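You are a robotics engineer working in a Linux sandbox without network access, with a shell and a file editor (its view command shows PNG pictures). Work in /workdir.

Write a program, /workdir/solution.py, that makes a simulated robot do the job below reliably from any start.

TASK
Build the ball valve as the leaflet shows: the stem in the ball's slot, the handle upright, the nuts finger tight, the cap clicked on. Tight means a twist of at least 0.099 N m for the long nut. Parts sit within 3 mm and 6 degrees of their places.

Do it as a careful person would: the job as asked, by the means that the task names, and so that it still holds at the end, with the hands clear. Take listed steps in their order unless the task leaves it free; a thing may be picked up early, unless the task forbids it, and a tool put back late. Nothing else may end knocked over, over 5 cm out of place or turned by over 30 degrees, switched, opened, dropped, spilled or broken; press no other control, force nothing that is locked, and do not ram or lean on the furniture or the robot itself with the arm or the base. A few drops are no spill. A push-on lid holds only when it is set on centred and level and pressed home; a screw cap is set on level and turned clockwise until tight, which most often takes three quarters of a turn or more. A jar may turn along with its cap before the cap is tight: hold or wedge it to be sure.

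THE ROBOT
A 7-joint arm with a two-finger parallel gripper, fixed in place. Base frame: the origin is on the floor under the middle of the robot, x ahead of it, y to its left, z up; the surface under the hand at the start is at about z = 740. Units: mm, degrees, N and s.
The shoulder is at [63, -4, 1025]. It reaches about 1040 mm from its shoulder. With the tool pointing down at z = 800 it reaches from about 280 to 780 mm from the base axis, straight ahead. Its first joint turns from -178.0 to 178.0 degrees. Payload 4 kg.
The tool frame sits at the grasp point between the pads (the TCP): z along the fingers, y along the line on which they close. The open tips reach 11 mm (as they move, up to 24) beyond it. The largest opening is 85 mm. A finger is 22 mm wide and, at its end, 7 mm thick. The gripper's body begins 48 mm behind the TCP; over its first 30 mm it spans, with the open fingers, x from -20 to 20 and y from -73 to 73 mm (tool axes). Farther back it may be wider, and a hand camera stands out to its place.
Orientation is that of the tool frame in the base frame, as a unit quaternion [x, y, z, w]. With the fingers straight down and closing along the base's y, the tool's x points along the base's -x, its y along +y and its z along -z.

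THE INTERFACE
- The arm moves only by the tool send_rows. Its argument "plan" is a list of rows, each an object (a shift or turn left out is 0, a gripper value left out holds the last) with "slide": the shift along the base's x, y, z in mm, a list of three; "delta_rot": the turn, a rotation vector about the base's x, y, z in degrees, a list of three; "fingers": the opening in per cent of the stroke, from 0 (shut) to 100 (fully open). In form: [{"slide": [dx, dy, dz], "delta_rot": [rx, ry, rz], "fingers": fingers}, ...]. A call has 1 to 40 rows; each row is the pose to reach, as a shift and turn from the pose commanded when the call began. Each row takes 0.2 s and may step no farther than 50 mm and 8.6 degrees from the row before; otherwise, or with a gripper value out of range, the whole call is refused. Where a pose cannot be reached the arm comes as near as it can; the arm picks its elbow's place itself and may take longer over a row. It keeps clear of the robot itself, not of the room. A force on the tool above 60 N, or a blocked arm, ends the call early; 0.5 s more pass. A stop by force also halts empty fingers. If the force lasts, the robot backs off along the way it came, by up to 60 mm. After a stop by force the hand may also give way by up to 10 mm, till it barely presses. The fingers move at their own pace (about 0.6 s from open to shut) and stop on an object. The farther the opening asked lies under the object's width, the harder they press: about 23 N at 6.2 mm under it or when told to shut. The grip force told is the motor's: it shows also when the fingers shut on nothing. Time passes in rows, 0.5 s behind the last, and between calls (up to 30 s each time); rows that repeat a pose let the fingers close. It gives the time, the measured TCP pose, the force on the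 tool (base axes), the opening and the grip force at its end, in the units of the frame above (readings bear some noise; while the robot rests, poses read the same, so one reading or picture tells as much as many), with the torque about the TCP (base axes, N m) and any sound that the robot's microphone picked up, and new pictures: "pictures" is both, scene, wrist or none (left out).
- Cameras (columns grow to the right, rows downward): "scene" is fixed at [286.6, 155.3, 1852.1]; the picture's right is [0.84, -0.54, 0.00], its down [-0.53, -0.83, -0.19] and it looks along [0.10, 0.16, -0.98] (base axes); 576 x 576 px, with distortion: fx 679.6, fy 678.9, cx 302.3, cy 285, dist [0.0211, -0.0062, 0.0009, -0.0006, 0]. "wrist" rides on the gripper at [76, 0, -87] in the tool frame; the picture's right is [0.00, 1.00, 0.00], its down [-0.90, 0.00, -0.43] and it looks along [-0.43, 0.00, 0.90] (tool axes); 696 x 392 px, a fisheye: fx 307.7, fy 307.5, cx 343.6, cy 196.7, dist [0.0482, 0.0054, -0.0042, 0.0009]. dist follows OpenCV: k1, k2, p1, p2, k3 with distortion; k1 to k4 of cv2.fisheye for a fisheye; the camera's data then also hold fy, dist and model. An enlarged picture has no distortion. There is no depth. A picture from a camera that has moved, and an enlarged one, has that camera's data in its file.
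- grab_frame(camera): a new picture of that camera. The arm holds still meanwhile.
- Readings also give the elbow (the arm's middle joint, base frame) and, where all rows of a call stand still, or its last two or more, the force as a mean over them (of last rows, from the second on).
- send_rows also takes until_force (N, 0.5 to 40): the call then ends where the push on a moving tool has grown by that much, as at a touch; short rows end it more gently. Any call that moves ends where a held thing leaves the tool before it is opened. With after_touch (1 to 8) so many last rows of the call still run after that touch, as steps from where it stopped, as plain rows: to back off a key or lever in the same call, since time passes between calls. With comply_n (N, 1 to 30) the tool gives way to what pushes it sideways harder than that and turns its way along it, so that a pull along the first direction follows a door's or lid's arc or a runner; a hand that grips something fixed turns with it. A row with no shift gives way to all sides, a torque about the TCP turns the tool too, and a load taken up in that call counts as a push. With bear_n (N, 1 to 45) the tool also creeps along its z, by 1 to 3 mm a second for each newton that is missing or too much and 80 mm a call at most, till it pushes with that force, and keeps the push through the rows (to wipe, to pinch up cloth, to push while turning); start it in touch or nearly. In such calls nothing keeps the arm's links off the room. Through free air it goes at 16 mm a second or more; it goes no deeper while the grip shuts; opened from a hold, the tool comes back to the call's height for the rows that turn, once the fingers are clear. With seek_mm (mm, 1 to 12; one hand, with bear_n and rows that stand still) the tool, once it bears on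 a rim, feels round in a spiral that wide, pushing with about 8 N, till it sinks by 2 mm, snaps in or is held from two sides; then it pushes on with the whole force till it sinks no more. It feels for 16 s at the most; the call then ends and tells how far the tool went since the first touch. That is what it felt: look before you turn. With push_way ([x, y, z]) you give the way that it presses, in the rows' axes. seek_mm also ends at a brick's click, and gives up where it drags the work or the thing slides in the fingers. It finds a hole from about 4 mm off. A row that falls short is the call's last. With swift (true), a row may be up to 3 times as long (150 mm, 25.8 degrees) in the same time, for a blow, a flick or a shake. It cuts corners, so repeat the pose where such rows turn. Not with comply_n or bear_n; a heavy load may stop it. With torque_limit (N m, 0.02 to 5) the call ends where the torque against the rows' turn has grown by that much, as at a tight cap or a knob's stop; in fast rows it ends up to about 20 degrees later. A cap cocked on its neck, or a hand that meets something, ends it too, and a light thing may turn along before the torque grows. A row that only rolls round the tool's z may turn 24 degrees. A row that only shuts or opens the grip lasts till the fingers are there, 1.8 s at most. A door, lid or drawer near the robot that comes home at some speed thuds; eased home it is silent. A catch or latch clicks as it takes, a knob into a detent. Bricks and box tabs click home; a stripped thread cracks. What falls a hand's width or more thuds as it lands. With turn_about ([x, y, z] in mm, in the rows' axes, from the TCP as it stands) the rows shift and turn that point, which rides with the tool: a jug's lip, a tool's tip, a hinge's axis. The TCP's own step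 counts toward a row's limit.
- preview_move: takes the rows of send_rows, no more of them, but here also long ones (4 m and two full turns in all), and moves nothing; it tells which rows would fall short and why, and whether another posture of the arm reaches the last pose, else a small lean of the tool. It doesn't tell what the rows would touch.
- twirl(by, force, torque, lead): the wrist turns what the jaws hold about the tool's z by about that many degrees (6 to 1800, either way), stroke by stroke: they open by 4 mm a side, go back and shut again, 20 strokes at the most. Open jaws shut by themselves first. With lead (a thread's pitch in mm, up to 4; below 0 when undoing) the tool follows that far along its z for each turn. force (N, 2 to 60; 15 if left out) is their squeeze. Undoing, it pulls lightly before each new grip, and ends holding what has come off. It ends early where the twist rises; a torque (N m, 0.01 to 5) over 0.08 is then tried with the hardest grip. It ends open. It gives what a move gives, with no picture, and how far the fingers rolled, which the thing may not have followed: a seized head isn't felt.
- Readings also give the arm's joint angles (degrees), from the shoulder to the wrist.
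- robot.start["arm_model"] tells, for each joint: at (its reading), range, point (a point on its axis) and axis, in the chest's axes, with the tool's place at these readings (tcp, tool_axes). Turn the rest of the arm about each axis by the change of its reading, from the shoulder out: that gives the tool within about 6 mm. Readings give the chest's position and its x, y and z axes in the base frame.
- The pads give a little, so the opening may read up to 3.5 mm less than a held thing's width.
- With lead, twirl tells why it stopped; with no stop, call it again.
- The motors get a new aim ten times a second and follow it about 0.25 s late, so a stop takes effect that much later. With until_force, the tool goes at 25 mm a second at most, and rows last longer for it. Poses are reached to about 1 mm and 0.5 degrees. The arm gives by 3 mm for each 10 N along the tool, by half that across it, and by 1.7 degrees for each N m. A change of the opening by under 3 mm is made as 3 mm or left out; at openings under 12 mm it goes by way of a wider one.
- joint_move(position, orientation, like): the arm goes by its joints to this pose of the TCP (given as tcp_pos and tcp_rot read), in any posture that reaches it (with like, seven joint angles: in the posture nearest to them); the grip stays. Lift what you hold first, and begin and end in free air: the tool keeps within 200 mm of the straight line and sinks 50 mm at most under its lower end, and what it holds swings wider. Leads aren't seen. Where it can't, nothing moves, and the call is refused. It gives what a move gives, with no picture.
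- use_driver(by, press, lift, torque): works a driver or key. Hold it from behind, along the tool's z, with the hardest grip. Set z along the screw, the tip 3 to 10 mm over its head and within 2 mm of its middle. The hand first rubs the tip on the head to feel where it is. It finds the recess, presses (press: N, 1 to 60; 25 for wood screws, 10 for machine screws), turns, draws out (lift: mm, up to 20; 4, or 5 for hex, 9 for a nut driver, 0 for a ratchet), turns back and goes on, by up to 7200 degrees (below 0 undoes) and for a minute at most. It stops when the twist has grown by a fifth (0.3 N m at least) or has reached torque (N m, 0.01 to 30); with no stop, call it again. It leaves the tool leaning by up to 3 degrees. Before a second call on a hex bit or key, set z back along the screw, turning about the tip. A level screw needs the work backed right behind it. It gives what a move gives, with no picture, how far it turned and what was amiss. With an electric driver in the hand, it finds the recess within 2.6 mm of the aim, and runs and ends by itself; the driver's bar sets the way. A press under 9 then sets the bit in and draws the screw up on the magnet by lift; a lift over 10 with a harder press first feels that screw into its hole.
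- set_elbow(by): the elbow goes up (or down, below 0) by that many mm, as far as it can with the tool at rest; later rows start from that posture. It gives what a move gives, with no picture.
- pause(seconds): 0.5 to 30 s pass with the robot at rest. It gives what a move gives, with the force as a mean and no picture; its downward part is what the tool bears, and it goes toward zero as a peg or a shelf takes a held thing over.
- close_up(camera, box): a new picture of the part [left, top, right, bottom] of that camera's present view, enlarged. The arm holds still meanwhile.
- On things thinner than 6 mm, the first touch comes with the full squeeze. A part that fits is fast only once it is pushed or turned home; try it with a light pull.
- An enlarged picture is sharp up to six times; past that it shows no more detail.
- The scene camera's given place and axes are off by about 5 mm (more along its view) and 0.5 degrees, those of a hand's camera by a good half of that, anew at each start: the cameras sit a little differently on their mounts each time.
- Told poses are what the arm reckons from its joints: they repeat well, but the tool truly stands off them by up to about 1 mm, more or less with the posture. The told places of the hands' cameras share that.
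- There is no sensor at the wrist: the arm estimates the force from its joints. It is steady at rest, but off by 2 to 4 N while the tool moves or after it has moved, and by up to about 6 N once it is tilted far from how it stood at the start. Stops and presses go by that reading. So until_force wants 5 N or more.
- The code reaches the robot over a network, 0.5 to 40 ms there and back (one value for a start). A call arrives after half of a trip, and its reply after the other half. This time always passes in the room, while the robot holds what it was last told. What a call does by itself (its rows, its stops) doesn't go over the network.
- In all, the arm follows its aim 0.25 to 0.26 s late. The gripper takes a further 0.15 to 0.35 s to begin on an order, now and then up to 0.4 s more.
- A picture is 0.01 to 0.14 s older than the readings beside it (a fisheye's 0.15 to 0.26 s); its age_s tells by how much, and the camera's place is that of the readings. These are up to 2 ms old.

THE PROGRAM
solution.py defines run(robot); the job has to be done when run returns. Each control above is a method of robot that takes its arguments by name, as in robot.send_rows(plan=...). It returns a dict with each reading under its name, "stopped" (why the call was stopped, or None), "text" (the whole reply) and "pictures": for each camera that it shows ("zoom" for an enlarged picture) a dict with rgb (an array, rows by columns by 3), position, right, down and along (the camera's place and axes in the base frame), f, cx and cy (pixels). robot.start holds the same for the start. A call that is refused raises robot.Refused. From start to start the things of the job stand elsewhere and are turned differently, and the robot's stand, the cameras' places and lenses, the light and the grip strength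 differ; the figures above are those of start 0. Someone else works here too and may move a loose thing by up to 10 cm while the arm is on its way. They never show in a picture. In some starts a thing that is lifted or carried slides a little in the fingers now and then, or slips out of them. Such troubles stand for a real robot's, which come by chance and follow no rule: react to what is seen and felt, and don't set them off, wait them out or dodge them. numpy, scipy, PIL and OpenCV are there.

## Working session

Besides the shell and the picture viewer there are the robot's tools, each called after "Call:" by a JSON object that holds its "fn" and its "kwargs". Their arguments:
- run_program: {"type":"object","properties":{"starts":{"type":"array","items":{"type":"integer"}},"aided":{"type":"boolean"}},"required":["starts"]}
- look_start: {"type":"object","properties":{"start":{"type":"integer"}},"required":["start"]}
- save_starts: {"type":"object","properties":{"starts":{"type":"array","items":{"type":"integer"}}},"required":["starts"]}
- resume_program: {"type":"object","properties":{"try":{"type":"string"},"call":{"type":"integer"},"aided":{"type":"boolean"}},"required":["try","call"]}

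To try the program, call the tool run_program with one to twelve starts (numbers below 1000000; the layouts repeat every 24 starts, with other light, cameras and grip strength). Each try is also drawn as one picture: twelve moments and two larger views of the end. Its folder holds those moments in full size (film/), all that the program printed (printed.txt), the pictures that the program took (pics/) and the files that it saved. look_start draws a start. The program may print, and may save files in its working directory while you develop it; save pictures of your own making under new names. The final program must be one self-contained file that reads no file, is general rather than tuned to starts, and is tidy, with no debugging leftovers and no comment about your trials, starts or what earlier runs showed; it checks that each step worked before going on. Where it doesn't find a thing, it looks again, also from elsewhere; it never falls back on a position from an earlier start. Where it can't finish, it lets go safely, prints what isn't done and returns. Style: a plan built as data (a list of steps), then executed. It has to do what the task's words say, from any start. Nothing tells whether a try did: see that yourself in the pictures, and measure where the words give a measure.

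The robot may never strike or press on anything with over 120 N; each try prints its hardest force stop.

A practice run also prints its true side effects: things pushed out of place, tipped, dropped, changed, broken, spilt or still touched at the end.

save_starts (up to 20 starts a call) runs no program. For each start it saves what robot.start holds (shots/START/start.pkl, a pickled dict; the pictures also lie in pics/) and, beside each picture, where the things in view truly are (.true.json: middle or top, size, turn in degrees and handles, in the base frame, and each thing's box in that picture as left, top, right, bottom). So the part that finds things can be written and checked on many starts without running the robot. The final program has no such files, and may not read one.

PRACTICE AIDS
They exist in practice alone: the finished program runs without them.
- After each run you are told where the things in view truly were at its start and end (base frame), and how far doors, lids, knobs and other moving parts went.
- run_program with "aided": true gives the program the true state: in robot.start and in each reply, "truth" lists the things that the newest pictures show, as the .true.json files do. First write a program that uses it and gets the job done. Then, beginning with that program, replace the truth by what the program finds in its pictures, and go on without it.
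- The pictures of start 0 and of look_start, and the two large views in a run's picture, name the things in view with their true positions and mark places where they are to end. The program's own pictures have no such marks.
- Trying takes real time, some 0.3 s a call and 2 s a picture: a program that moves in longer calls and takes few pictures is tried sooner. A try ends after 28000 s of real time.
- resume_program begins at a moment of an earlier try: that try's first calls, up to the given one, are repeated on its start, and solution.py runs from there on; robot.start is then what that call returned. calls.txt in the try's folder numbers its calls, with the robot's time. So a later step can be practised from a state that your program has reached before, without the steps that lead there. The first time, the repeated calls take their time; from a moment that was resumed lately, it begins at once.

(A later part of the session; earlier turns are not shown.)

```bash
cd /workdir; cat dev/src/d_arm.py dev/src/e_world.py
```

```text
# ---------------------------------------------------------------- the arm

STROKE = 85.0
UP = np.array([0.0, 0.0, 1.0])


def hand(yaw, tilt=0.0, position=(0, 0, 0)):
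    """The tool pointing down, its camera looking along `yaw`, its fingers leaning that way by `tilt`."""
    return shift(*position) @ turn(z=yaw) @ turn(y=180 - tilt)


def lean(T):
    """The rotation vector that tips the tool from straight down to where it points."""
    return unit(np.cross(-UP, T[:3, 2])) * angle_between(-UP, T[:3, 2])


def hand_yaw(T):
    return heading((turn(*-lean(T)) @ T)[:3, 1]) - 90


def fingertip(opening):
    """How far the fingertips reach beyond the TCP."""
    return np.sqrt(57.5 ** 2 - (opening / 2 - 5.6) ** 2) - 33.0


def pinching(point, yaw, tilt, sink, width):
    """The tool pose whose pads close on the point, with their lowest corner `sink` under it."""
    T, slope = hand(yaw, tilt), np.radians(abs(tilt))
    inward = np.clip(0.6 * sink / max(np.tan(slope), 1e-6), 4, 11)
    under = point - UP * (sink - inward * np.sin(slope))
    return placed(T, under - apply(T, [np.sign(tilt) * (11 - inward), 0, fingertip(width)]))


@lru_cache(None)
def gripper(opening):
    """The hand's shape in the tool frame."""
    t, h = fingertip(opening), opening / 2
    finger = [(11, h, h + 7.5, t - 38, t), (8, h, h + 12, t - 38, t - 14), (14, h + 1, h + 30, t - 56, t - 35),
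              (20, min(h + 1, 9), h + 14, -50, t - 39)]
    return Model([*[box(-x, x, *sorted((side * a, side * b)), z0, z1) for x, a, b, z0, z1 in finger for side in (-1, 1)],
                  box(-20, 20, -h - 14, h + 14, -98, -48), box(-14, 14, -0.45 * h - 56, 0.45 * h + 56, -102, -48),
                  box(-44, 44, -44, 44, -260, -97), box(-62, -36, -16, 16, -120, -76), box(40, 85, -46, 46, -160, -118),
                  slab(outline(4, 16), -32, 0, at=shift(76, 0, -87) @ turn(y=-25.5))], 4.0)


class Arm:
    """Moves the tool and takes the hand camera's pictures. `aim` is the pose last commanded."""

    def __init__(self, robot):
        self.robot = robot
        self.state = robot.start
        self.aim = self.pose
        self.mount, self.heard = np.eye(4), ''
        self.wide = robot.start['pictures']['wrist']
        self.camera = inv(self.pose) @ View(self.wide).told
        model = robot.start['arm_model']
        joints = robot.start['chest position'] + np.array([*model['point'], model['tcp']]) @ np.array(robot.start['chest axes'])
        self.shoulder = np.r_[joints[0, :2], joints[1, 2]]
        self.upper, self.fore, self.hand = norm(np.diff(joints[1::2], axis=0))

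    @property
    def pose(self):
        T = shift(*self.state['tcp_pos'])
        T[:3, :3] = Rotation.from_quat(self.state['tcp_rot']).as_matrix()
        return T

    @property
    def opening(self):
        return self.state['opening']

    @property
    def force(self):
        return np.array(self.state['wrist_force'])

    @property
    def shape(self):
        return gripper(int(np.clip(round(self.opening), 0, STROKE))), self.pose

    def wrist(self, T):
        """The wrist's middle, from the shoulder."""
        return T[:3, 3] - self.hand * T[:3, 2] - self.shoulder

    def elbow(self, T):
        """The highest place of the elbow, from the shoulder."""
        wrist = self.wrist(T)
        way, along = unit(wrist), (self.upper ** 2 - self.fore ** 2 + wrist @ wrist) / (2 * norm(wrist))
        return way * along + unit(UP - way * way[2]) * np.sqrt(max(self.upper ** 2 - along ** 2, 0))

    def within(self, T):
        """The pose, moved toward the robot or away from it as far as its reach demands."""
        wrist = self.wrist(T)
        out = np.clip(norm(wrist[:2]), 215, np.sqrt((self.upper + self.fore - 14) ** 2 - wrist[2] ** 2))
        return shift(*unit(wrist[:2]) * out - wrist[:2]) @ T

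    def bend(self, T):
        """The wrist's bend in degrees; below 0 where it is bent the unusual way."""
        forearm, axis = unit(self.wrist(T) - self.elbow(T)), T[:3, 2]
        usual = np.cross(forearm, axis) @ unit(np.cross(UP, self.wrist(T)))
        return angle_between(forearm, axis) if forearm @ axis < 0 < usual else np.degrees(np.arcsin(usual))

    def reaches(self, T):
        return norm((self.within(T) - T)[:3, 3]) < 0.01 and 12 < self.bend(T) < 108

    def roll(self, T):
        """About the last joint's angle that this pose takes."""
        return wrap(180 + hand_yaw(T) - heading(self.wrist(T)))

    def swing(self, T):
        """The turn of the hand that leads to T without winding the last joint past its end."""
        now, joint = self.aim, self.state['joint angles'][6]
        wound = joint + wrap(self.roll(now) - joint)
        goal = min(self.roll(T) + np.array([-360, 0, 360]), key=lambda a: abs(a - wound) + 16 * max(abs(a) - 175, 0))
        return goal - wound + wrap(heading(self.wrist(T)) - heading(self.wrist(now)))

    def effort(self, T):
        """How awkward the pose is for the arm; about 1 is worth avoiding."""
        sideways = abs(T[:3, 2] @ unit(np.cross(UP, self.wrist(T))))
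        return max(abs(self.roll(T)) - 140, 0) / 40 + abs(self.swing(T)) / 300 + 1.5 * sideways + max(28 - self.bend(T), 0) / 4

    @staticmethod
    def between(A, B, step=42.0, swing=None):
        """Poses from A to B, a row apart."""
        yaw, tipped, tipping, way = hand_yaw(A), lean(A), lean(B) - lean(A), B[:3, 3] - A[:3, 3]
        swing = wrap(hand_yaw(B) - yaw) if swing is None else swing + wrap(hand_yaw(B) - yaw - swing)
        n = int(max(1, np.ceil(norm(way) / step), np.ceil((abs(swing) + norm(tipping)) / 8)))
        return [placed(turn(*tipped + tipping * s) @ hand(yaw + swing * s), A[:3, 3] + way * s) for s in np.arange(1, n + 1) / n]

    def follow(self, poses, opening=None, **options):
        """Go through these poses. Returns why the arm stopped short, or None."""
        fingers = {} if opening is None else {'fingers': float(np.clip(opening / STROKE * 100, 0, 100))}
        while poses:
            turned = np.cumsum([norm(rotvec(b @ inv(a))) for a, b in zip([self.aim] + poses, poses)])
            n = min(40, int((turned < 170).sum()))
            plan = [{'slide': (T - self.aim)[:3, 3].tolist(), 'delta_rot': rotvec(T @ inv(self.aim)).tolist(), **fingers} for T in poses[:n]]
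            self.state = self.robot.send_rows(plan=plan, **options)
            self.heard += self.state['text'].partition('heard:')[2].partition('\n')[0]
            if self.state['stopped'] or 'out of reach' in self.state['text']:
                self.aim = self.pose
                return self.state['stopped'] or 'out of reach'
            self.aim, poses = poses[n - 1], poses[n:]
        return None

    def go(self, T, opening=None, step=42.0, **options):
        return self.follow(self.between(self.aim, T, step), opening, **options)

    def move(self, way, opening=None, step=42.0, **options):
        return self.go(shift(*way) @ self.aim, opening, step, **options)

    def grip(self, opening):
        self.follow([self.aim], opening)

    def pinch(self, width, thin):
        """Close on a part: first just up to it, so that the fingers do not strike it."""
        self.grip(width - 0.4)
        self.grip(width - 3.7 if thin else 0)

    def holds(self, width):
        return abs(self.opening - width + 0.5) < 3.5 and self.state['grip_force'] > 6

    def unwind(self):
        """Rise, and go by the joints to the arm's plain posture."""
        self.go(self.within(placed(self.pose, np.r_[self.pose[:2, 3], self.shoulder[2] + 60])))
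        bearing = heading(self.pose[:3, 3] - self.shoulder)
        T = hand(bearing + 180, 0, self.shoulder + apply(turn(z=bearing), [420, 0, 80]))
        self.state = self.robot.joint_move(position=T[:3, 3].tolist(), orientation=Rotation.from_matrix(T[:3, :3]).as_quat().tolist(),
                                           like=[float(bearing), 20, 0, 75, 0, 85, 0])
        self.aim = self.pose

    def push(self, way, force):
        """From a touch, push along `way` with this force; then ease off, staying where the push has led."""
        for _ in range(8):
            missing = force + self.force @ way
            if missing < 3 or self.move(way * min(missing / 2.6, 6), step=2):
                break
        self.move(way * min((self.pose - self.aim)[:3, 3] @ way, 0), step=5)

    def twirl(self, degrees, torque, lead):
        self.state = self.robot.twirl(by=degrees, force=15, torque=torque, lead=lead)
        self.aim = self.pose

    def rest_elbow(self):
        """In free air: bring the elbow back up, and the aim back to where the tool is."""
        low = self.shoulder[2] + self.elbow(self.pose)[2] - self.state['elbow'][2]
        if low > 15 and abs(self.roll(self.pose)) < 160:
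            self.state = self.robot.set_elbow(by=float(low + 10))
        if norm((self.aim - self.pose)[:3, 3]) > 1.2 or norm(rotvec(self.aim @ inv(self.pose))) > 0.6:
            self.aim = self.pose

    def look(self, point, half):
        """An enlarged picture of what lies within `half` mm of the point, once the arm has come to rest."""
        self.state = self.robot.pause(seconds=0.6)
        lens, pose = View(self.wide), self.pose @ self.camera
        u, v = lens.project(point, pose @ self.mount)
        height, width = lens.rgb.shape[:2]
        size = np.clip(half / norm(point - pose[:3, 3]) * self.wide['f'], width / 12, height / 2 - 1)
        u, v = np.clip(u, size, width - size), np.clip(v, size, height - size)
        reply = self.robot.close_up(camera='wrist', box=[float(c) for c in (u - size, v - size, u + size, v + size)])
        return View(reply['pictures']['zoom'], self.mount, [self.shape])

    def viewing(self, point, distance, yaw, tilt):
        """The tool pose that has the point on the camera's axis."""
        T = hand(yaw, tilt)
        return placed(T, point - apply(T @ self.camera, [0, 0, distance]))


# ---------------------------------------------------------------- what lies where

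WORKTOP = (-560, 560, -252, 360)     # the part of the table, in the fixture's frame, where parts are sought and put
LEVELS = (0.0, 6.0, 9.6, 14.0)       # the table, a tray's floor, the fixture's plate, a tray's ribs


class Thing:
    def __init__(self, kind, pose):
        self.kind, self.pose = kind, pose
        self.trouble = 0        # how often it could not be gripped

    @property
    def place(self):
        return self.pose[:3, 3]

    @property
    def shape(self):
        return self.kind.model, self.pose


class Bench:
    """What is known of the table: the fixture with what is built on it, the furniture and the loose parts."""

    def __init__(self, fixture):
        self.fixture, self.leaflet = fixture, fixture @ shift(0, 130)
        self.loose, self.built = [], []

    def screens(self, but=None):
        """The shapes that may hide a part, each with its pose."""
        return [(FIXTURE, self.fixture), (LEAFLET, self.leaflet), *[thing.shape for thing in self.built + self.loose if thing is not but]]

    def clear(self, model, T, margin, but=None):
        """Whether a shape keeps this far from the sides of everything, and does not sink into any top."""
        if apply(inv(self.fixture) @ T, model.points)[:, 2].min() < -0.4:
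            return False
        shapes, T = self.screens(but) + [(tray, self.fixture) for tray in TRAYS], shift(z=margin + 0.5) @ T
        return not any(touching(model, T, other, pose, margin) for other, pose in shapes)

    def ground(self, point):
        """The point on the table, a tray's floor or the fixture's plate under this one."""
        x, y, _ = apply(inv(self.fixture), point)
        floors = [(FIXTURE, 9.6)] + [(tray, 6.0) for tray in TRAYS]
        return apply(self.fixture, [x, y, max([0] + [z for model, z in floors if model.contains(np.array([[x, y, 3.0]]))[0]])])

    def vacant(self, kind, T, but=None):
        """Whether a part could be there for all that is known."""
        x, y, _ = apply(inv(self.fixture), T[:3, 3])
        points = apply(T, kind.model.core[:300])
        return (WORKTOP[0] < x < WORKTOP[1] and WORKTOP[2] < y < WORKTOP[3] and (abs(x) > 78 or abs(y) > 20)
                and all(model.contains(apply(inv(pose), points)).mean() < 0.06 for model, pose in self.screens(but)))

    def spot(self, kind, areas, rests, count=1, but=None):
        """The best matches for a kind, as (merit, pose); each area is a view, a middle and a half width."""
        found = [(score, T, view, middle) for view, middle, half in areas for score, T in search(kind, view, middle, half, rests)]
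        tried = []
        for _, T, view, middle in sorted(found, key=lambda f: -f[0]):
            sight = view.eye - T[:3, 3]
            T = shift(*sight * (self.ground(T[:3, 3])[2] - middle[2]) / sight[2]) @ T
            screens = self.screens(but)
            fresh = sum(norm(T[:3, 3] - U[:3, 3]) < 10 for _, U in tried) < 2 * len(rests)
            if fresh and self.vacant(kind, T, but) and view.coat(kind, T, screens)[0] > 0.4:
                T, agree = fit(kind.model, T, [view], (3, 3, 2, 1, 1, 8), (4, 2.5, 1.5, 0.9), screens)
                tried.append((merit(kind, T, [view], agree, screens), T))
                if len(tried) >= 2 * count * len(rests) + 2 * len(areas):
                    break
        best = []
        for score, T in sorted(tried, key=lambda f: -f[0]):
            if all(norm(T[:3, 3] - U[:3, 3]) > 10 for _, U in best):
                best.append((score, T))
        return best

    def measure(self, thing, views):
        """Fit a loose part to views from above and from the side: flat or leaning, either way round. Returns the merit."""
        kind, T, screens = thing.kind, thing.pose, self.screens(thing)
        sight = views[0].eye - thing.place
        starts = [shift(*sight * rise / sight[2]) @ T for rise in (0, 4, 8)]
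        if kind.model.radius < 15:
            starts += [placed(turn(*tip) @ T, starts[1][:3, 3]) for tip in ((24, 0), (-24, 0), (0, 24), (0, -24))]
        starts += [T @ other for other in kind.mixups]
        tried = [fit(kind.model, U, views, (3, 3, 3, 8, 8, 8), (3, 1.6, 0.9, 0.5), screens) for U in starts]
        T, agree = max(tried, key=lambda f: f[1])
        thing.pose = T
        for rest in kind.rests:
            axis = kind.upward(T, rest)
            height = apply(inv(self.fixture), T[:3, 3])[2] - rest[2, 3]
            level = min(LEVELS, key=lambda z: abs(z - height))
            if angle_between(axis, UP) < 5:
                U = placed(turn(*unit(np.cross(axis, UP)) * angle_between(axis, UP)) @ T, T[:3, 3])
                U = shift(z=level - height) @ U if abs(level - height) < 1.3 else U
                thing.pose, agree = fit(kind.model, U, views, (1, 1, 0.01, 0.01, 0.01, 3), (0.9, 0.5), screens)
        return merit(kind, thing.pose, views, agree, screens)

    def free_spots(self, near, shoulder):
        """Places on the bare table for a part to be put on, the handiest first."""
        grid = apply(self.fixture, [(x, y, 0) for x in range(-425, 426, 25) for y in range(-200, 126, 25)])
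        shapes = self.screens() + [(tray, self.fixture) for tray in TRAYS]
        clutter = np.concatenate([apply(pose, model.points[::7]) for model, pose in shapes])
        room = cKDTree(clutter[:, :2]).query(grid[:, :2])[0]
        out = norm((grid - shoulder)[:, :2])
        cost = np.maximum(70 - room, 0) / 10 + np.maximum(abs(out - 500) - 90, 0) / 30 + (norm(grid - near) + norm(grid - self.fixture[:3, 3])) / 300
        return [grid[k] for k in np.argsort(cost) if room[k] > 25 and abs(self.ground(grid[k])[2] - grid[k, 2]) < 1][:24:4]

    def perches(self, washer):
        """Places on the ribs of the washers' tray, the handiest first."""
        def cost(spot):
            room = min([norm(spot - thing.place) for thing in self.loose if thing is not washer] + [45])
            return norm(spot - washer.place) - 12 * room

        return sorted(apply(self.fixture, [(x, y, LEVELS[-1]) for x in WASHER_RIBS for y in (55, 65, 75)]), key=cost)
```

```bash
cd /workdir; cat dev/src/f_job.py dev/src/g_build.py
```

```text
# ---------------------------------------------------------------- getting about, and finding things

TABLE = 740.0
TILTS = (0, 10, -10, 20, -20, 30, -30, 40, -40, 50, -50)
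SURVEY = [(0, -110), (-280, -110), (-280, 110), (0, 110), (280, 110), (280, -110)]


class Setback(Exception):
    """Something went wrong, and the step starts afresh."""


class Scout:
    """Moves the arm about the bench without touching anything, and finds out what lies where."""

    def __init__(self, robot):
        self.robot, self.arm = robot, Arm(robot)
        self.bench = None
        self.held, self.grip = None, None       # the part in the hand, with its pose in the tool frame; how it was taken
        self.missing = Counter()                # the parts that are not built in yet
        self.mirages = []                       # where a closer look did not bear out a part
        self.surveys = 0
        self.lost = None                        # the part that last left the fingers

    def free(self, T, opening, margin, but=None):
        return self.arm.reaches(T) and self.bench.clear(gripper(round(min(opening, STROKE))), T, margin, but)

    def route(self, goal, opening):
        """Poses that lead up, across and down to the goal, as low as is safe."""
        arm, bench = self.arm, self.bench
        shapes = [(gripper(round(opening)), np.eye(4))] + ([self.held.shape] if self.held else [])

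        def raised(T, height):
            low = min(apply(T @ G, model.points)[:, 2].min() for model, G in shapes)
            return arm.within(shift(z=max(TABLE + height - low, 0)) @ T)

        def in_front(T):
            return shift(*bench.fixture[:3, 1] * min(-20 - apply(inv(bench.fixture), T[:3, 3])[1], 0)) @ T

        heights = (28, 60, 95, 135, 160, 200)[int(norm((goal - arm.aim)[:2, 3]) > 120):]
        for height, detour in [*product(heights, (False, True)), (285, False)] if bench else [(285, False)]:
            A, B = raised(arm.aim, height), raised(goal, height)
            C, D = (in_front(A), in_front(B)) if detour else (A, B)
            across = [raised(T, height) for T in arm.between(A, C) + arm.between(C, D, 38, arm.swing(goal)) + arm.between(D, B)]
            if bench and all(bench.clear(model, T @ G, 10) for T in across[::-1] for model, G in shapes):
                break
        poses = [arm.aim]
        for T in [A, *across, goal]:
            if not alike(T, poses[-1], 0.05, 0.05):
                poses += arm.between(poses[-1], T, 48)
        return poses[1:]

    def travel(self, goal, opening=None):
        arm = self.arm
        for attempt in range(3):
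            why = arm.follow(self.route(goal, arm.opening if opening is None else opening) or [goal], opening)
            self.check_hold()
            if why and 'force' in why:
                raise Setback('the hand met something on its way')
            arm.rest_elbow()
            if alike(arm.pose, goal, 3, 2) and arm.state['joint angles'][5] > 0:
                return
            if attempt:
                arm.unwind()
        raise Setback('the arm did not get there')

    def check_hold(self):
        if self.held and not self.arm.holds(self.grip.hold.width):
            thing, self.held = Thing(self.held.kind, self.arm.pose @ self.held.pose), None
            thing.pose[:3, 3] = self.bench.ground(thing.place) + UP * thing.kind.rests[0][2, 3]
            self.bench.loose.append(thing)
            self.lost = thing
            raise Setback(f'the {thing.kind.name} slipped out of the fingers')

    def peek(self, point, half, slant, facing=None, but=None):
        """A picture of what lies within `half` mm of the point: `slant` degrees off the vertical, toward `facing` if it can be."""
        arm, near, options = self.arm, max(195, 2.6 * half), []
        for yaw, tilt, back in product(range(0, 360, 30), (-55, -40, -25.5, -10, 0, 10, 20), (0, 60, 140)):
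            T = arm.within(arm.viewing(point, near + back, heading(self.bench.fixture[:3, 1]) + yaw, tilt))
            camera = T @ arm.camera
            sight = point - camera[:3, 3]
            askew = 0 if facing is None else abs(wrap(heading(sight) - facing))
            options.append((arm.effort(T) + abs(angle_between(sight, -UP) - slant) / 8 + abs(norm(sight) - near) / 100
                            + angle_between(sight, camera[:3, 2]) / 15 + askew / 12, T))
        marks = point + np.c_[np.r_[ROUND[0][::3] * 0.6, ROUND[0][::6] * 0.2] * half, np.zeros(18)]
        marks = apply(but.pose, but.kind.model.core[:40]) if but else marks
        best = np.inf, None
        for cost, T in sorted(options, key=lambda o: o[0]):
            if cost < best[0] and self.free(T, STROKE, 15):
                cost += 8 * screened(marks, (T @ arm.camera)[:3, 3], [(gripper(round(STROKE)), T), *self.bench.screens(but)]).mean()
                best = min(best, (cost, T), key=lambda o: o[0])
        if best[1] is None:
            raise Setback('there is no place to look from')
        self.travel(best[1], STROKE)
        return arm.look(point, half)

    def find_fixture(self):
        """The fixture's rough pose, with its y away from the robot; sought in the first pictures, then along an arc."""
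        arm = self.arm
        views = [View(picture) for picture in self.robot.start['pictures'].values()]
        for bearing in (None, 0, 50, -50, 100, -100):
            if bearing is not None:
                self.travel(arm.within(arm.viewing(apply(turn(z=bearing), [550, 0, TABLE]), 450, bearing + 180, -25.5)), STROKE)
                views = [View(self.robot.grab_frame(camera=name)['pictures'][name]) for name in ('wrist', 'scene')]
            found = [f for view in views for f in search(BASE, view, np.array([0, 0, TABLE]), 900, BASE.rests)]
            places = [T[:3, 3] for _, T in sorted(found, key=lambda f: -f[0]) if 300 < norm((T[:3, 3] - arm.shoulder)[:2]) < 800]
            for place in places[:2]:
                self.travel(arm.within(arm.viewing(place, 430, heading(arm.shoulder - place), -25.5)), STROKE)
                view = arm.look(place, 170)
                fits = [fit(FIXTURE, T, [view], (8, 8, 1, 0.1, 0.1, 5), (8, 5, 3, 1.5, 0.9))
                        for _, T in search(BASE, view, place, 110, BASE.rests)[:3]]
                T, agree = max(fits, key=lambda f: f[1], default=(None, 0))
                if agree > 0.4:
                    return T if T[:3, 1] @ (T[:3, 3] - arm.shoulder) > 0 else T @ turn(z=180)
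        raise Setback('the fixture was not found')

    def set_up(self):
        """Find the fixture, and learn from it how the hand's camera sits on its mount."""
        arm, self.bench = self.arm, None
        arm.mount = np.eye(4)
        fixture = self.find_fixture()
        self.bench, middle, views = Bench(fixture), apply(fixture, [0, 0, 50]), []
        for yaw, tilt in ((0, 0), (90, 0), (180, 0), (180, -25)):
            self.travel(arm.within(arm.viewing(middle, 240, heading(fixture[:3, 1]) + yaw, tilt)), STROKE)
            views.append(arm.look(middle, 85))
        arm.mount, self.bench.fixture, agree = calibrate(views, fixture)
        if agree < 0.4:
            raise Setback('the pictures of the fixture do not agree')
        self.survey()

    def survey(self):
        """Look the whole table over for the missing parts, each time from other places."""
        arm, bench, views = self.arm, self.bench, []
        x0, y0, yaw = [(0, 0, 180), (60, 45, 150), (-60, -45, 210), (-60, 45, 180), (60, -45, 180)][self.surveys % 5]
        for x, y in SURVEY:
            point = apply(bench.fixture, [x + x0, y + y0, 0])
            self.travel(arm.within(arm.viewing(point, 420, heading(bench.fixture[:3, 1]) + yaw, -25.5)), STROKE)
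            views.append(arm.look(point, 195))
        self.surveys += 1
        bench.leaflet, bench.loose = find_leaflet(views, bench.fixture), []
        areas = [(view, np.r_[view.eye[:2], TABLE + 3], 175) for view in views]
        for name, kind in KINDS.items():
            count = self.missing[name]
            found = bench.spot(kind, areas, kind.usual if self.surveys == 1 else kind.rests, count) if count else []
            found = [(score / (1 + sum(k is kind and norm(T[:3, 3] - place) < 12 for k, place in self.mirages)), T) for score, T in found]
            bench.loose += [Thing(kind, T) for score, T in sorted(found, key=lambda f: -f[0])[:count] if score > kind.least / 2]

    def locate(self, thing):
        """Measure a part at or near the place where it is believed to be. Returns whether it is there."""
        kind, bench = thing.kind, self.bench
        close = kind.model.radius + 16
        for half in (close, close + 115, close):
            top = self.peek(thing.place, half, 0, but=thing)
            found = bench.spot(kind, [(top, bench.ground(thing.place), half - kind.model.radius + 5)], kind.rests, but=thing)
            if found and found[0][0] > 0.7 * kind.least:
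                believed, thing.pose = thing.pose, found[0][1]
                if half > close:
                    continue
                if bench.measure(thing, [top, self.peek(thing.place, close, 38, but=thing)]) > kind.least:
                    return True
                thing.pose = believed
            if half > close:
                break
        self.mirages.append((kind, thing.place))
        bench.loose.remove(thing)
        return False

    def find_slot(self, ball):
        """Turn the ball's pose to where its slot is, which shows only from its own side. Returns whether it was seen."""
        facing = heading(ball.place - self.arm.shoulder)
        for turned in (0, 90, -90, 180, 45, -135):
            view = self.peek(ball.place, 35, 40, facing + turned, ball)
            ball.pose, contrast = slot_in(view, ball.pose)
            if contrast > 0.5:
                if abs(wrap(heading(ball.place - view.eye) - heading(ball.pose[:3, 1]))) > 35:
                    view = self.peek(ball.place, 35, 40, heading(ball.pose[:3, 1]), ball)
                    ball.pose, contrast = slot_in(view, ball.pose)
                return contrast > 0.5
        return False


# ---------------------------------------------------------------- handling the parts

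# The tool pose that takes a part, the part's pose in the tool frame, the hold, and the opening to come and go with.
Grip = namedtuple('Grip', 'pose carry hold opening')
DOWNWARD, BACKWARD = -UP, np.array([0.0, 1.0, 0.0])
ROOMS = ((10, 2.5), (7, 1.5), (5, 0.6))         # how much wider than a part the fingers open, and how far they keep off all else
NUDGES = ((0, 0), (0, 0), (0.9, 0), (-0.9, 0), (0, 0.9), (0, -0.9), (1.3, 1.3), (-1.3, -1.3), (1.3, -1.3), (-1.3, 1.3))


def key(T):
    return (T.round(1) + 0.0).tobytes()


class Handler(Scout):
    """Picks parts up, sets them aside and brings them to their places."""

    def grips(self, thing, holds):
        """All ways to pinch the part that are within reach, each with its cost."""
        for hold, S in product(holds, thing.kind.twins):
            U = thing.pose @ S @ hold.frame
            for side, tilt in product((90, -90), TILTS) if abs(U[2, 0]) < 0.1 else ():
                H = pinching(U[:3, 3], heading(U[:3, 0]) + side, tilt, hold.sink, hold.width)
                if self.arm.reaches(H):
                    yield hold.cost + abs(tilt) / (2 if hold.shaky else 20) + self.arm.effort(H), Grip(H, inv(H) @ thing.pose @ S, hold, None)

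    def roomy(self, T, width, room, but):
        """Whether the fingers can come to this pose, or leave it, and close on a part."""
        gap, margin = room
        return (self.free(T, width + gap, margin, but) and self.free(T, width, margin, but)
                and all(self.free(T @ shift(z=-back), width + gap, margin, but) for back in (20, 45)))

    def choose(self, thing, options, placing):
        """Of options (cost, grip, how), the cheapest that has room and for which `placing` finds the part's next pose."""
        taken, put = {}, {}
        options = [(cost + 1.5 * k, room, grip, how) for cost, grip, how in options for k, room in enumerate(ROOMS)]
        for _, room, grip, how in sorted(options, key=lambda o: o[0]):
            taking, putting = (room, key(grip.pose)), (room, key(grip.carry), how)
            if put.get(putting, True) is not None:
                if taking not in taken:
                    fingers = apply(inv(grip.carry), gripper(round(min(grip.hold.width + room[0], STROKE))).points)
                    taken[taking] = not thing.kind.model.contains(fingers, 0.5).any() and self.roomy(grip.pose, grip.hold.width, room, thing)
                if taken[taking]:
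                    put[putting] = placing(grip, how, room)
                    if put[putting] is not None:
                        return grip._replace(opening=grip.hold.width + room[0]), put[putting]
        return None

    def plan_fit(self, thing, place):
        """A grip with which the part can go straight to its place, and its pose there; or None."""
        kind, goal, way = thing.kind, self.bench.fixture @ place.goal, self.bench.fixture[:3, :3] @ place.way
        holds = [hold if place.sink is None else hold._replace(sink=place.sink) for hold in kind.holds if not hold.shaky]

        def leaning(Q, grip):
            """How far the hand leans there; at the front of the valve its camera has to look at it."""
            T = Q @ inv(grip.carry)
            return 180 if T[:3, 0] @ way > 0.3 > abs(way[2]) else angle_between(T[:3, 2], -UP)

        def placing(grip, _, room):
            goals = [goal @ S for S in kind.twins[:kind.fold] if leaning(goal @ S, grip) < leaning(goal, grip) + 3]
            for Q in sorted(goals, key=lambda Q: self.arm.effort(Q @ inv(grip.carry))):
                poses = [shift(*-way * back) @ Q @ inv(grip.carry) for back in np.linspace(place.short, place.stops[0], 4)]
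                if all(self.free(T, grip.hold.width + room[0], room[1], thing) for T in poses):
                    return Q
            return None

        return self.choose(thing, [(cost + leaning(goal, grip) / 15, grip, None) for cost, grip in self.grips(thing, holds)
                                   if leaning(goal, grip) < place.lean], placing)

    def plan_aside(self, thing, place, last=False):
        """A grip, and a pose to put the part down in from which it can go on to its place; or None. The `last` such move
        has to turn it the right side up. A washer goes on a rib, where the fingers can reach under it."""
        kind, here, options, prospects = thing.kind, thing.pose, [], {}
        spots = self.bench.perches(thing) if kind.model is WASHER else self.bench.free_spots(thing.place, self.arm.shoulder)
        tops = [(0 if angle_between(kind.upward(place.goal, rest), UP) < 5 else 7, S[:3, :3] @ rest[2, :3])
                for rest in kind.rests for S in kind.twins[::max(kind.fold // 2, 1)]] + [(9, None)]
        for (cost, grip), (loss, top) in product(self.grips(thing, kind.holds), tops):
            x, y, z = grip.pose[2, :3] if top is None else grip.carry[:3, :3] @ top
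            tilt = round(np.degrees(np.arctan2(-x, -z)), 1)
            if abs(y) < 0.12 and abs(tilt) < 56 and not (last and loss):
                options.append((cost + loss + abs(tilt) / 30 + (tilt > 30), grip, tilt))

        def leads_on(Q):
            there = key(kind.nearest(Q, here))
            if there not in prospects and len(prospects) < 40:
                thing.pose = Q
                prospects[there] = self.plan_fit(thing, place) or (place.askew(Q) > 45 and self.plan_aside(thing, place, True))
                thing.pose = here
            return prospects.get(there, True)

        return self.choose(thing, options, lambda grip, tilt, room: next(
            (Q for Q in self.spare_poses(thing, grip, tilt, room, spots) if last or leads_on(Q)), None))

    def spare_poses(self, thing, grip, tilt, room, spots, fall=0.0):
        """Poses `fall` mm over the spots in which the tilted hand can leave the part."""
        model = thing.kind.model
        for spot in spots:
            poses = [hand(yaw, tilt) @ grip.carry for yaw in range(0, 360, 30)]
            poses = [placed(Q, spot - UP * (apply(Q, model.points)[:, 2].min() - Q[2, 3] - fall)) for Q in poses]
            for Q in sorted(poses, key=lambda Q: self.arm.effort(Q @ inv(grip.carry)))[:7]:
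                if self.roomy(Q @ inv(grip.carry), grip.hold.width, room, thing) and self.bench.clear(model, Q, 5, thing):
                    yield Q

    def pick(self, thing, grip):
        """Take the part, after a last look from just over it."""
        arm, kind, screens = self.arm, thing.kind, self.bench.screens(thing)
        self.travel(grip.pose @ shift(z=-45), grip.opening)
        view = arm.look(thing.place, kind.model.radius + 14)
        T, agree = fit(kind.model, thing.pose, [view], (2, 2, 0.005, 0.005, 0.005, 0.05), (3, 1.6, 0.9, 0.5), screens)
        if merit(kind, T, [view], agree, screens) < 0.6 * kind.least or not alike(T, thing.pose, 4, 8):
            raise Setback(f'the {kind.name} has been moved')
        pose, thing.pose = T @ inv(thing.pose) @ grip.pose, T
        arm.go(pose @ shift(z=-45))
        arm.go(shift(z=2) @ pose, step=5, until_force=9)
        if not alike(arm.pose, shift(z=2) @ pose, 2, 2):
            arm.go(pose @ shift(z=-45))
            raise Setback(f'the fingers met something beside the {kind.name}')
        arm.go(shift(z=-grip.hold.dip) @ pose, grip.hold.width + 5, step=3)
        arm.pinch(grip.hold.width, kind.thin)
        if not arm.holds(grip.hold.width):
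            arm.move(UP * grip.hold.dip, max(grip.opening, arm.opening + 5))
            arm.go(pose @ shift(z=-45))
            raise Setback(f'the fingers did not close on the {kind.name}')
        carry = inv(arm.pose) @ pose @ grip.carry
        carry[1, 3] = grip.carry[1, 3]
        self.bench.loose.remove(thing)
        self.held, self.grip = Thing(kind, carry), grip
        arm.move(UP * 25, step=13)
        self.check_hold()

    def let_go(self):
        """Open, and draw the fingers back. Returns the part, where it was let go."""
        arm, thing = self.arm, Thing(self.held.kind, self.arm.pose @ self.held.pose)
        self.held = None
        arm.grip(self.grip.opening)
        arm.go(arm.aim @ shift(z=-45), step=15)
        return thing

    def put_down(self, pose):
        tool = pose @ inv(self.held.pose)
        self.travel(shift(z=25) @ tool)
        self.arm.go(shift(z=-1.5) @ tool, step=3, until_force=6)
        self.bench.loose.append(self.let_go())

    def line_up(self, place, goal):
        """From one picture of both, correct where the held part is and where it is to go. Returns the latter."""
        arm, bench, kind = self.arm, self.bench, self.held.kind
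        T = arm.pose @ self.held.pose
        view = arm.look(T[:3, 3], max(kind.model.radius + 16, 50))
        firm, slid = (fit(kind.model, T, [view], spread, reaches, bench.screens(), arm.pose) for spread, reaches in (
            ((1, 0.3, 0.02, 0.05, 0.05, 0.05), (2, 1, 0.5)), ((4, 1, 4, 1, 8, 1), (7, 4, 2, 1, 0.5))))
        T, agree = slid if slid[1] > firm[1] + 0.1 else firm
        if agree < 0.5 * kind.least:
            raise Setback(f'the {kind.name} does not sit in the fingers as it should')
        self.held.pose = inv(arm.pose) @ T
        onto = next((thing for thing in bench.built if thing.kind.name == place.onto), Thing(BASE, bench.fixture))
        screens = [shape for shape in bench.screens() if shape[0] is not onto.kind.model] + [(kind.model, T)]
        seen, agree = fit(onto.kind.model, onto.pose, [view], (1, 1, 0.02, 0.005, 0.005, 0.2), (1.6, 0.9, 0.5), screens)
        return seen @ inv(onto.pose) @ goal if agree > 0.2 and alike(seen, onto.pose, 2.5, 3) else goal

    def insert(self, place, goal):
        """Bring the held part to its place, and keep hold of it."""
        arm, axes = self.arm, self.bench.fixture[:3, :3]
        way = axes @ place.way
        sideways = np.array([axes[:, 0], np.cross(way, axes[:, 0])])

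        def at(pose, back):
            return shift(*-way * back) @ pose @ inv(self.held.pose)

        def left(pose):
            return (pose - arm.pose @ self.held.pose)[:3, 3] @ way

        self.travel(at(goal, place.stops[0]))
        entry = arm.aim
        try:
            for before, stop in zip(place.stops, place.stops[1:]):
                seen = self.line_up(place, goal)
                arm.go(at(seen, before))
                arm.go(at(seen, stop), step=5, until_force=8)
                self.check_hold()
            for nudge in NUDGES:
                seen = shift(*nudge @ sideways) @ self.line_up(place, goal)
                arm.go(at(seen, place.stops[-1]), step=5)
                depths = np.arange(-place.past, place.short, 0.25)
                back = next((back for back in depths if self.free(at(seen, back), self.grip.hold.width, 0)), place.short - 1)
                arm.go(at(seen, back), step=2, until_force=8 if place.way is DOWNWARD else 13)
                if place.force and left(seen) < place.short + 3:
                    arm.push(way, place.force)
                self.check_hold()
                if left(seen) < place.short:
                    return
                arm.go(at(seen, place.stops[-1]), step=5)
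            raise Setback(f'the {self.held.kind.name} does not go in')
        except Setback:
            arm.move(way * min((entry - arm.aim)[:3, 3] @ way, 0), step=8)
            raise
```

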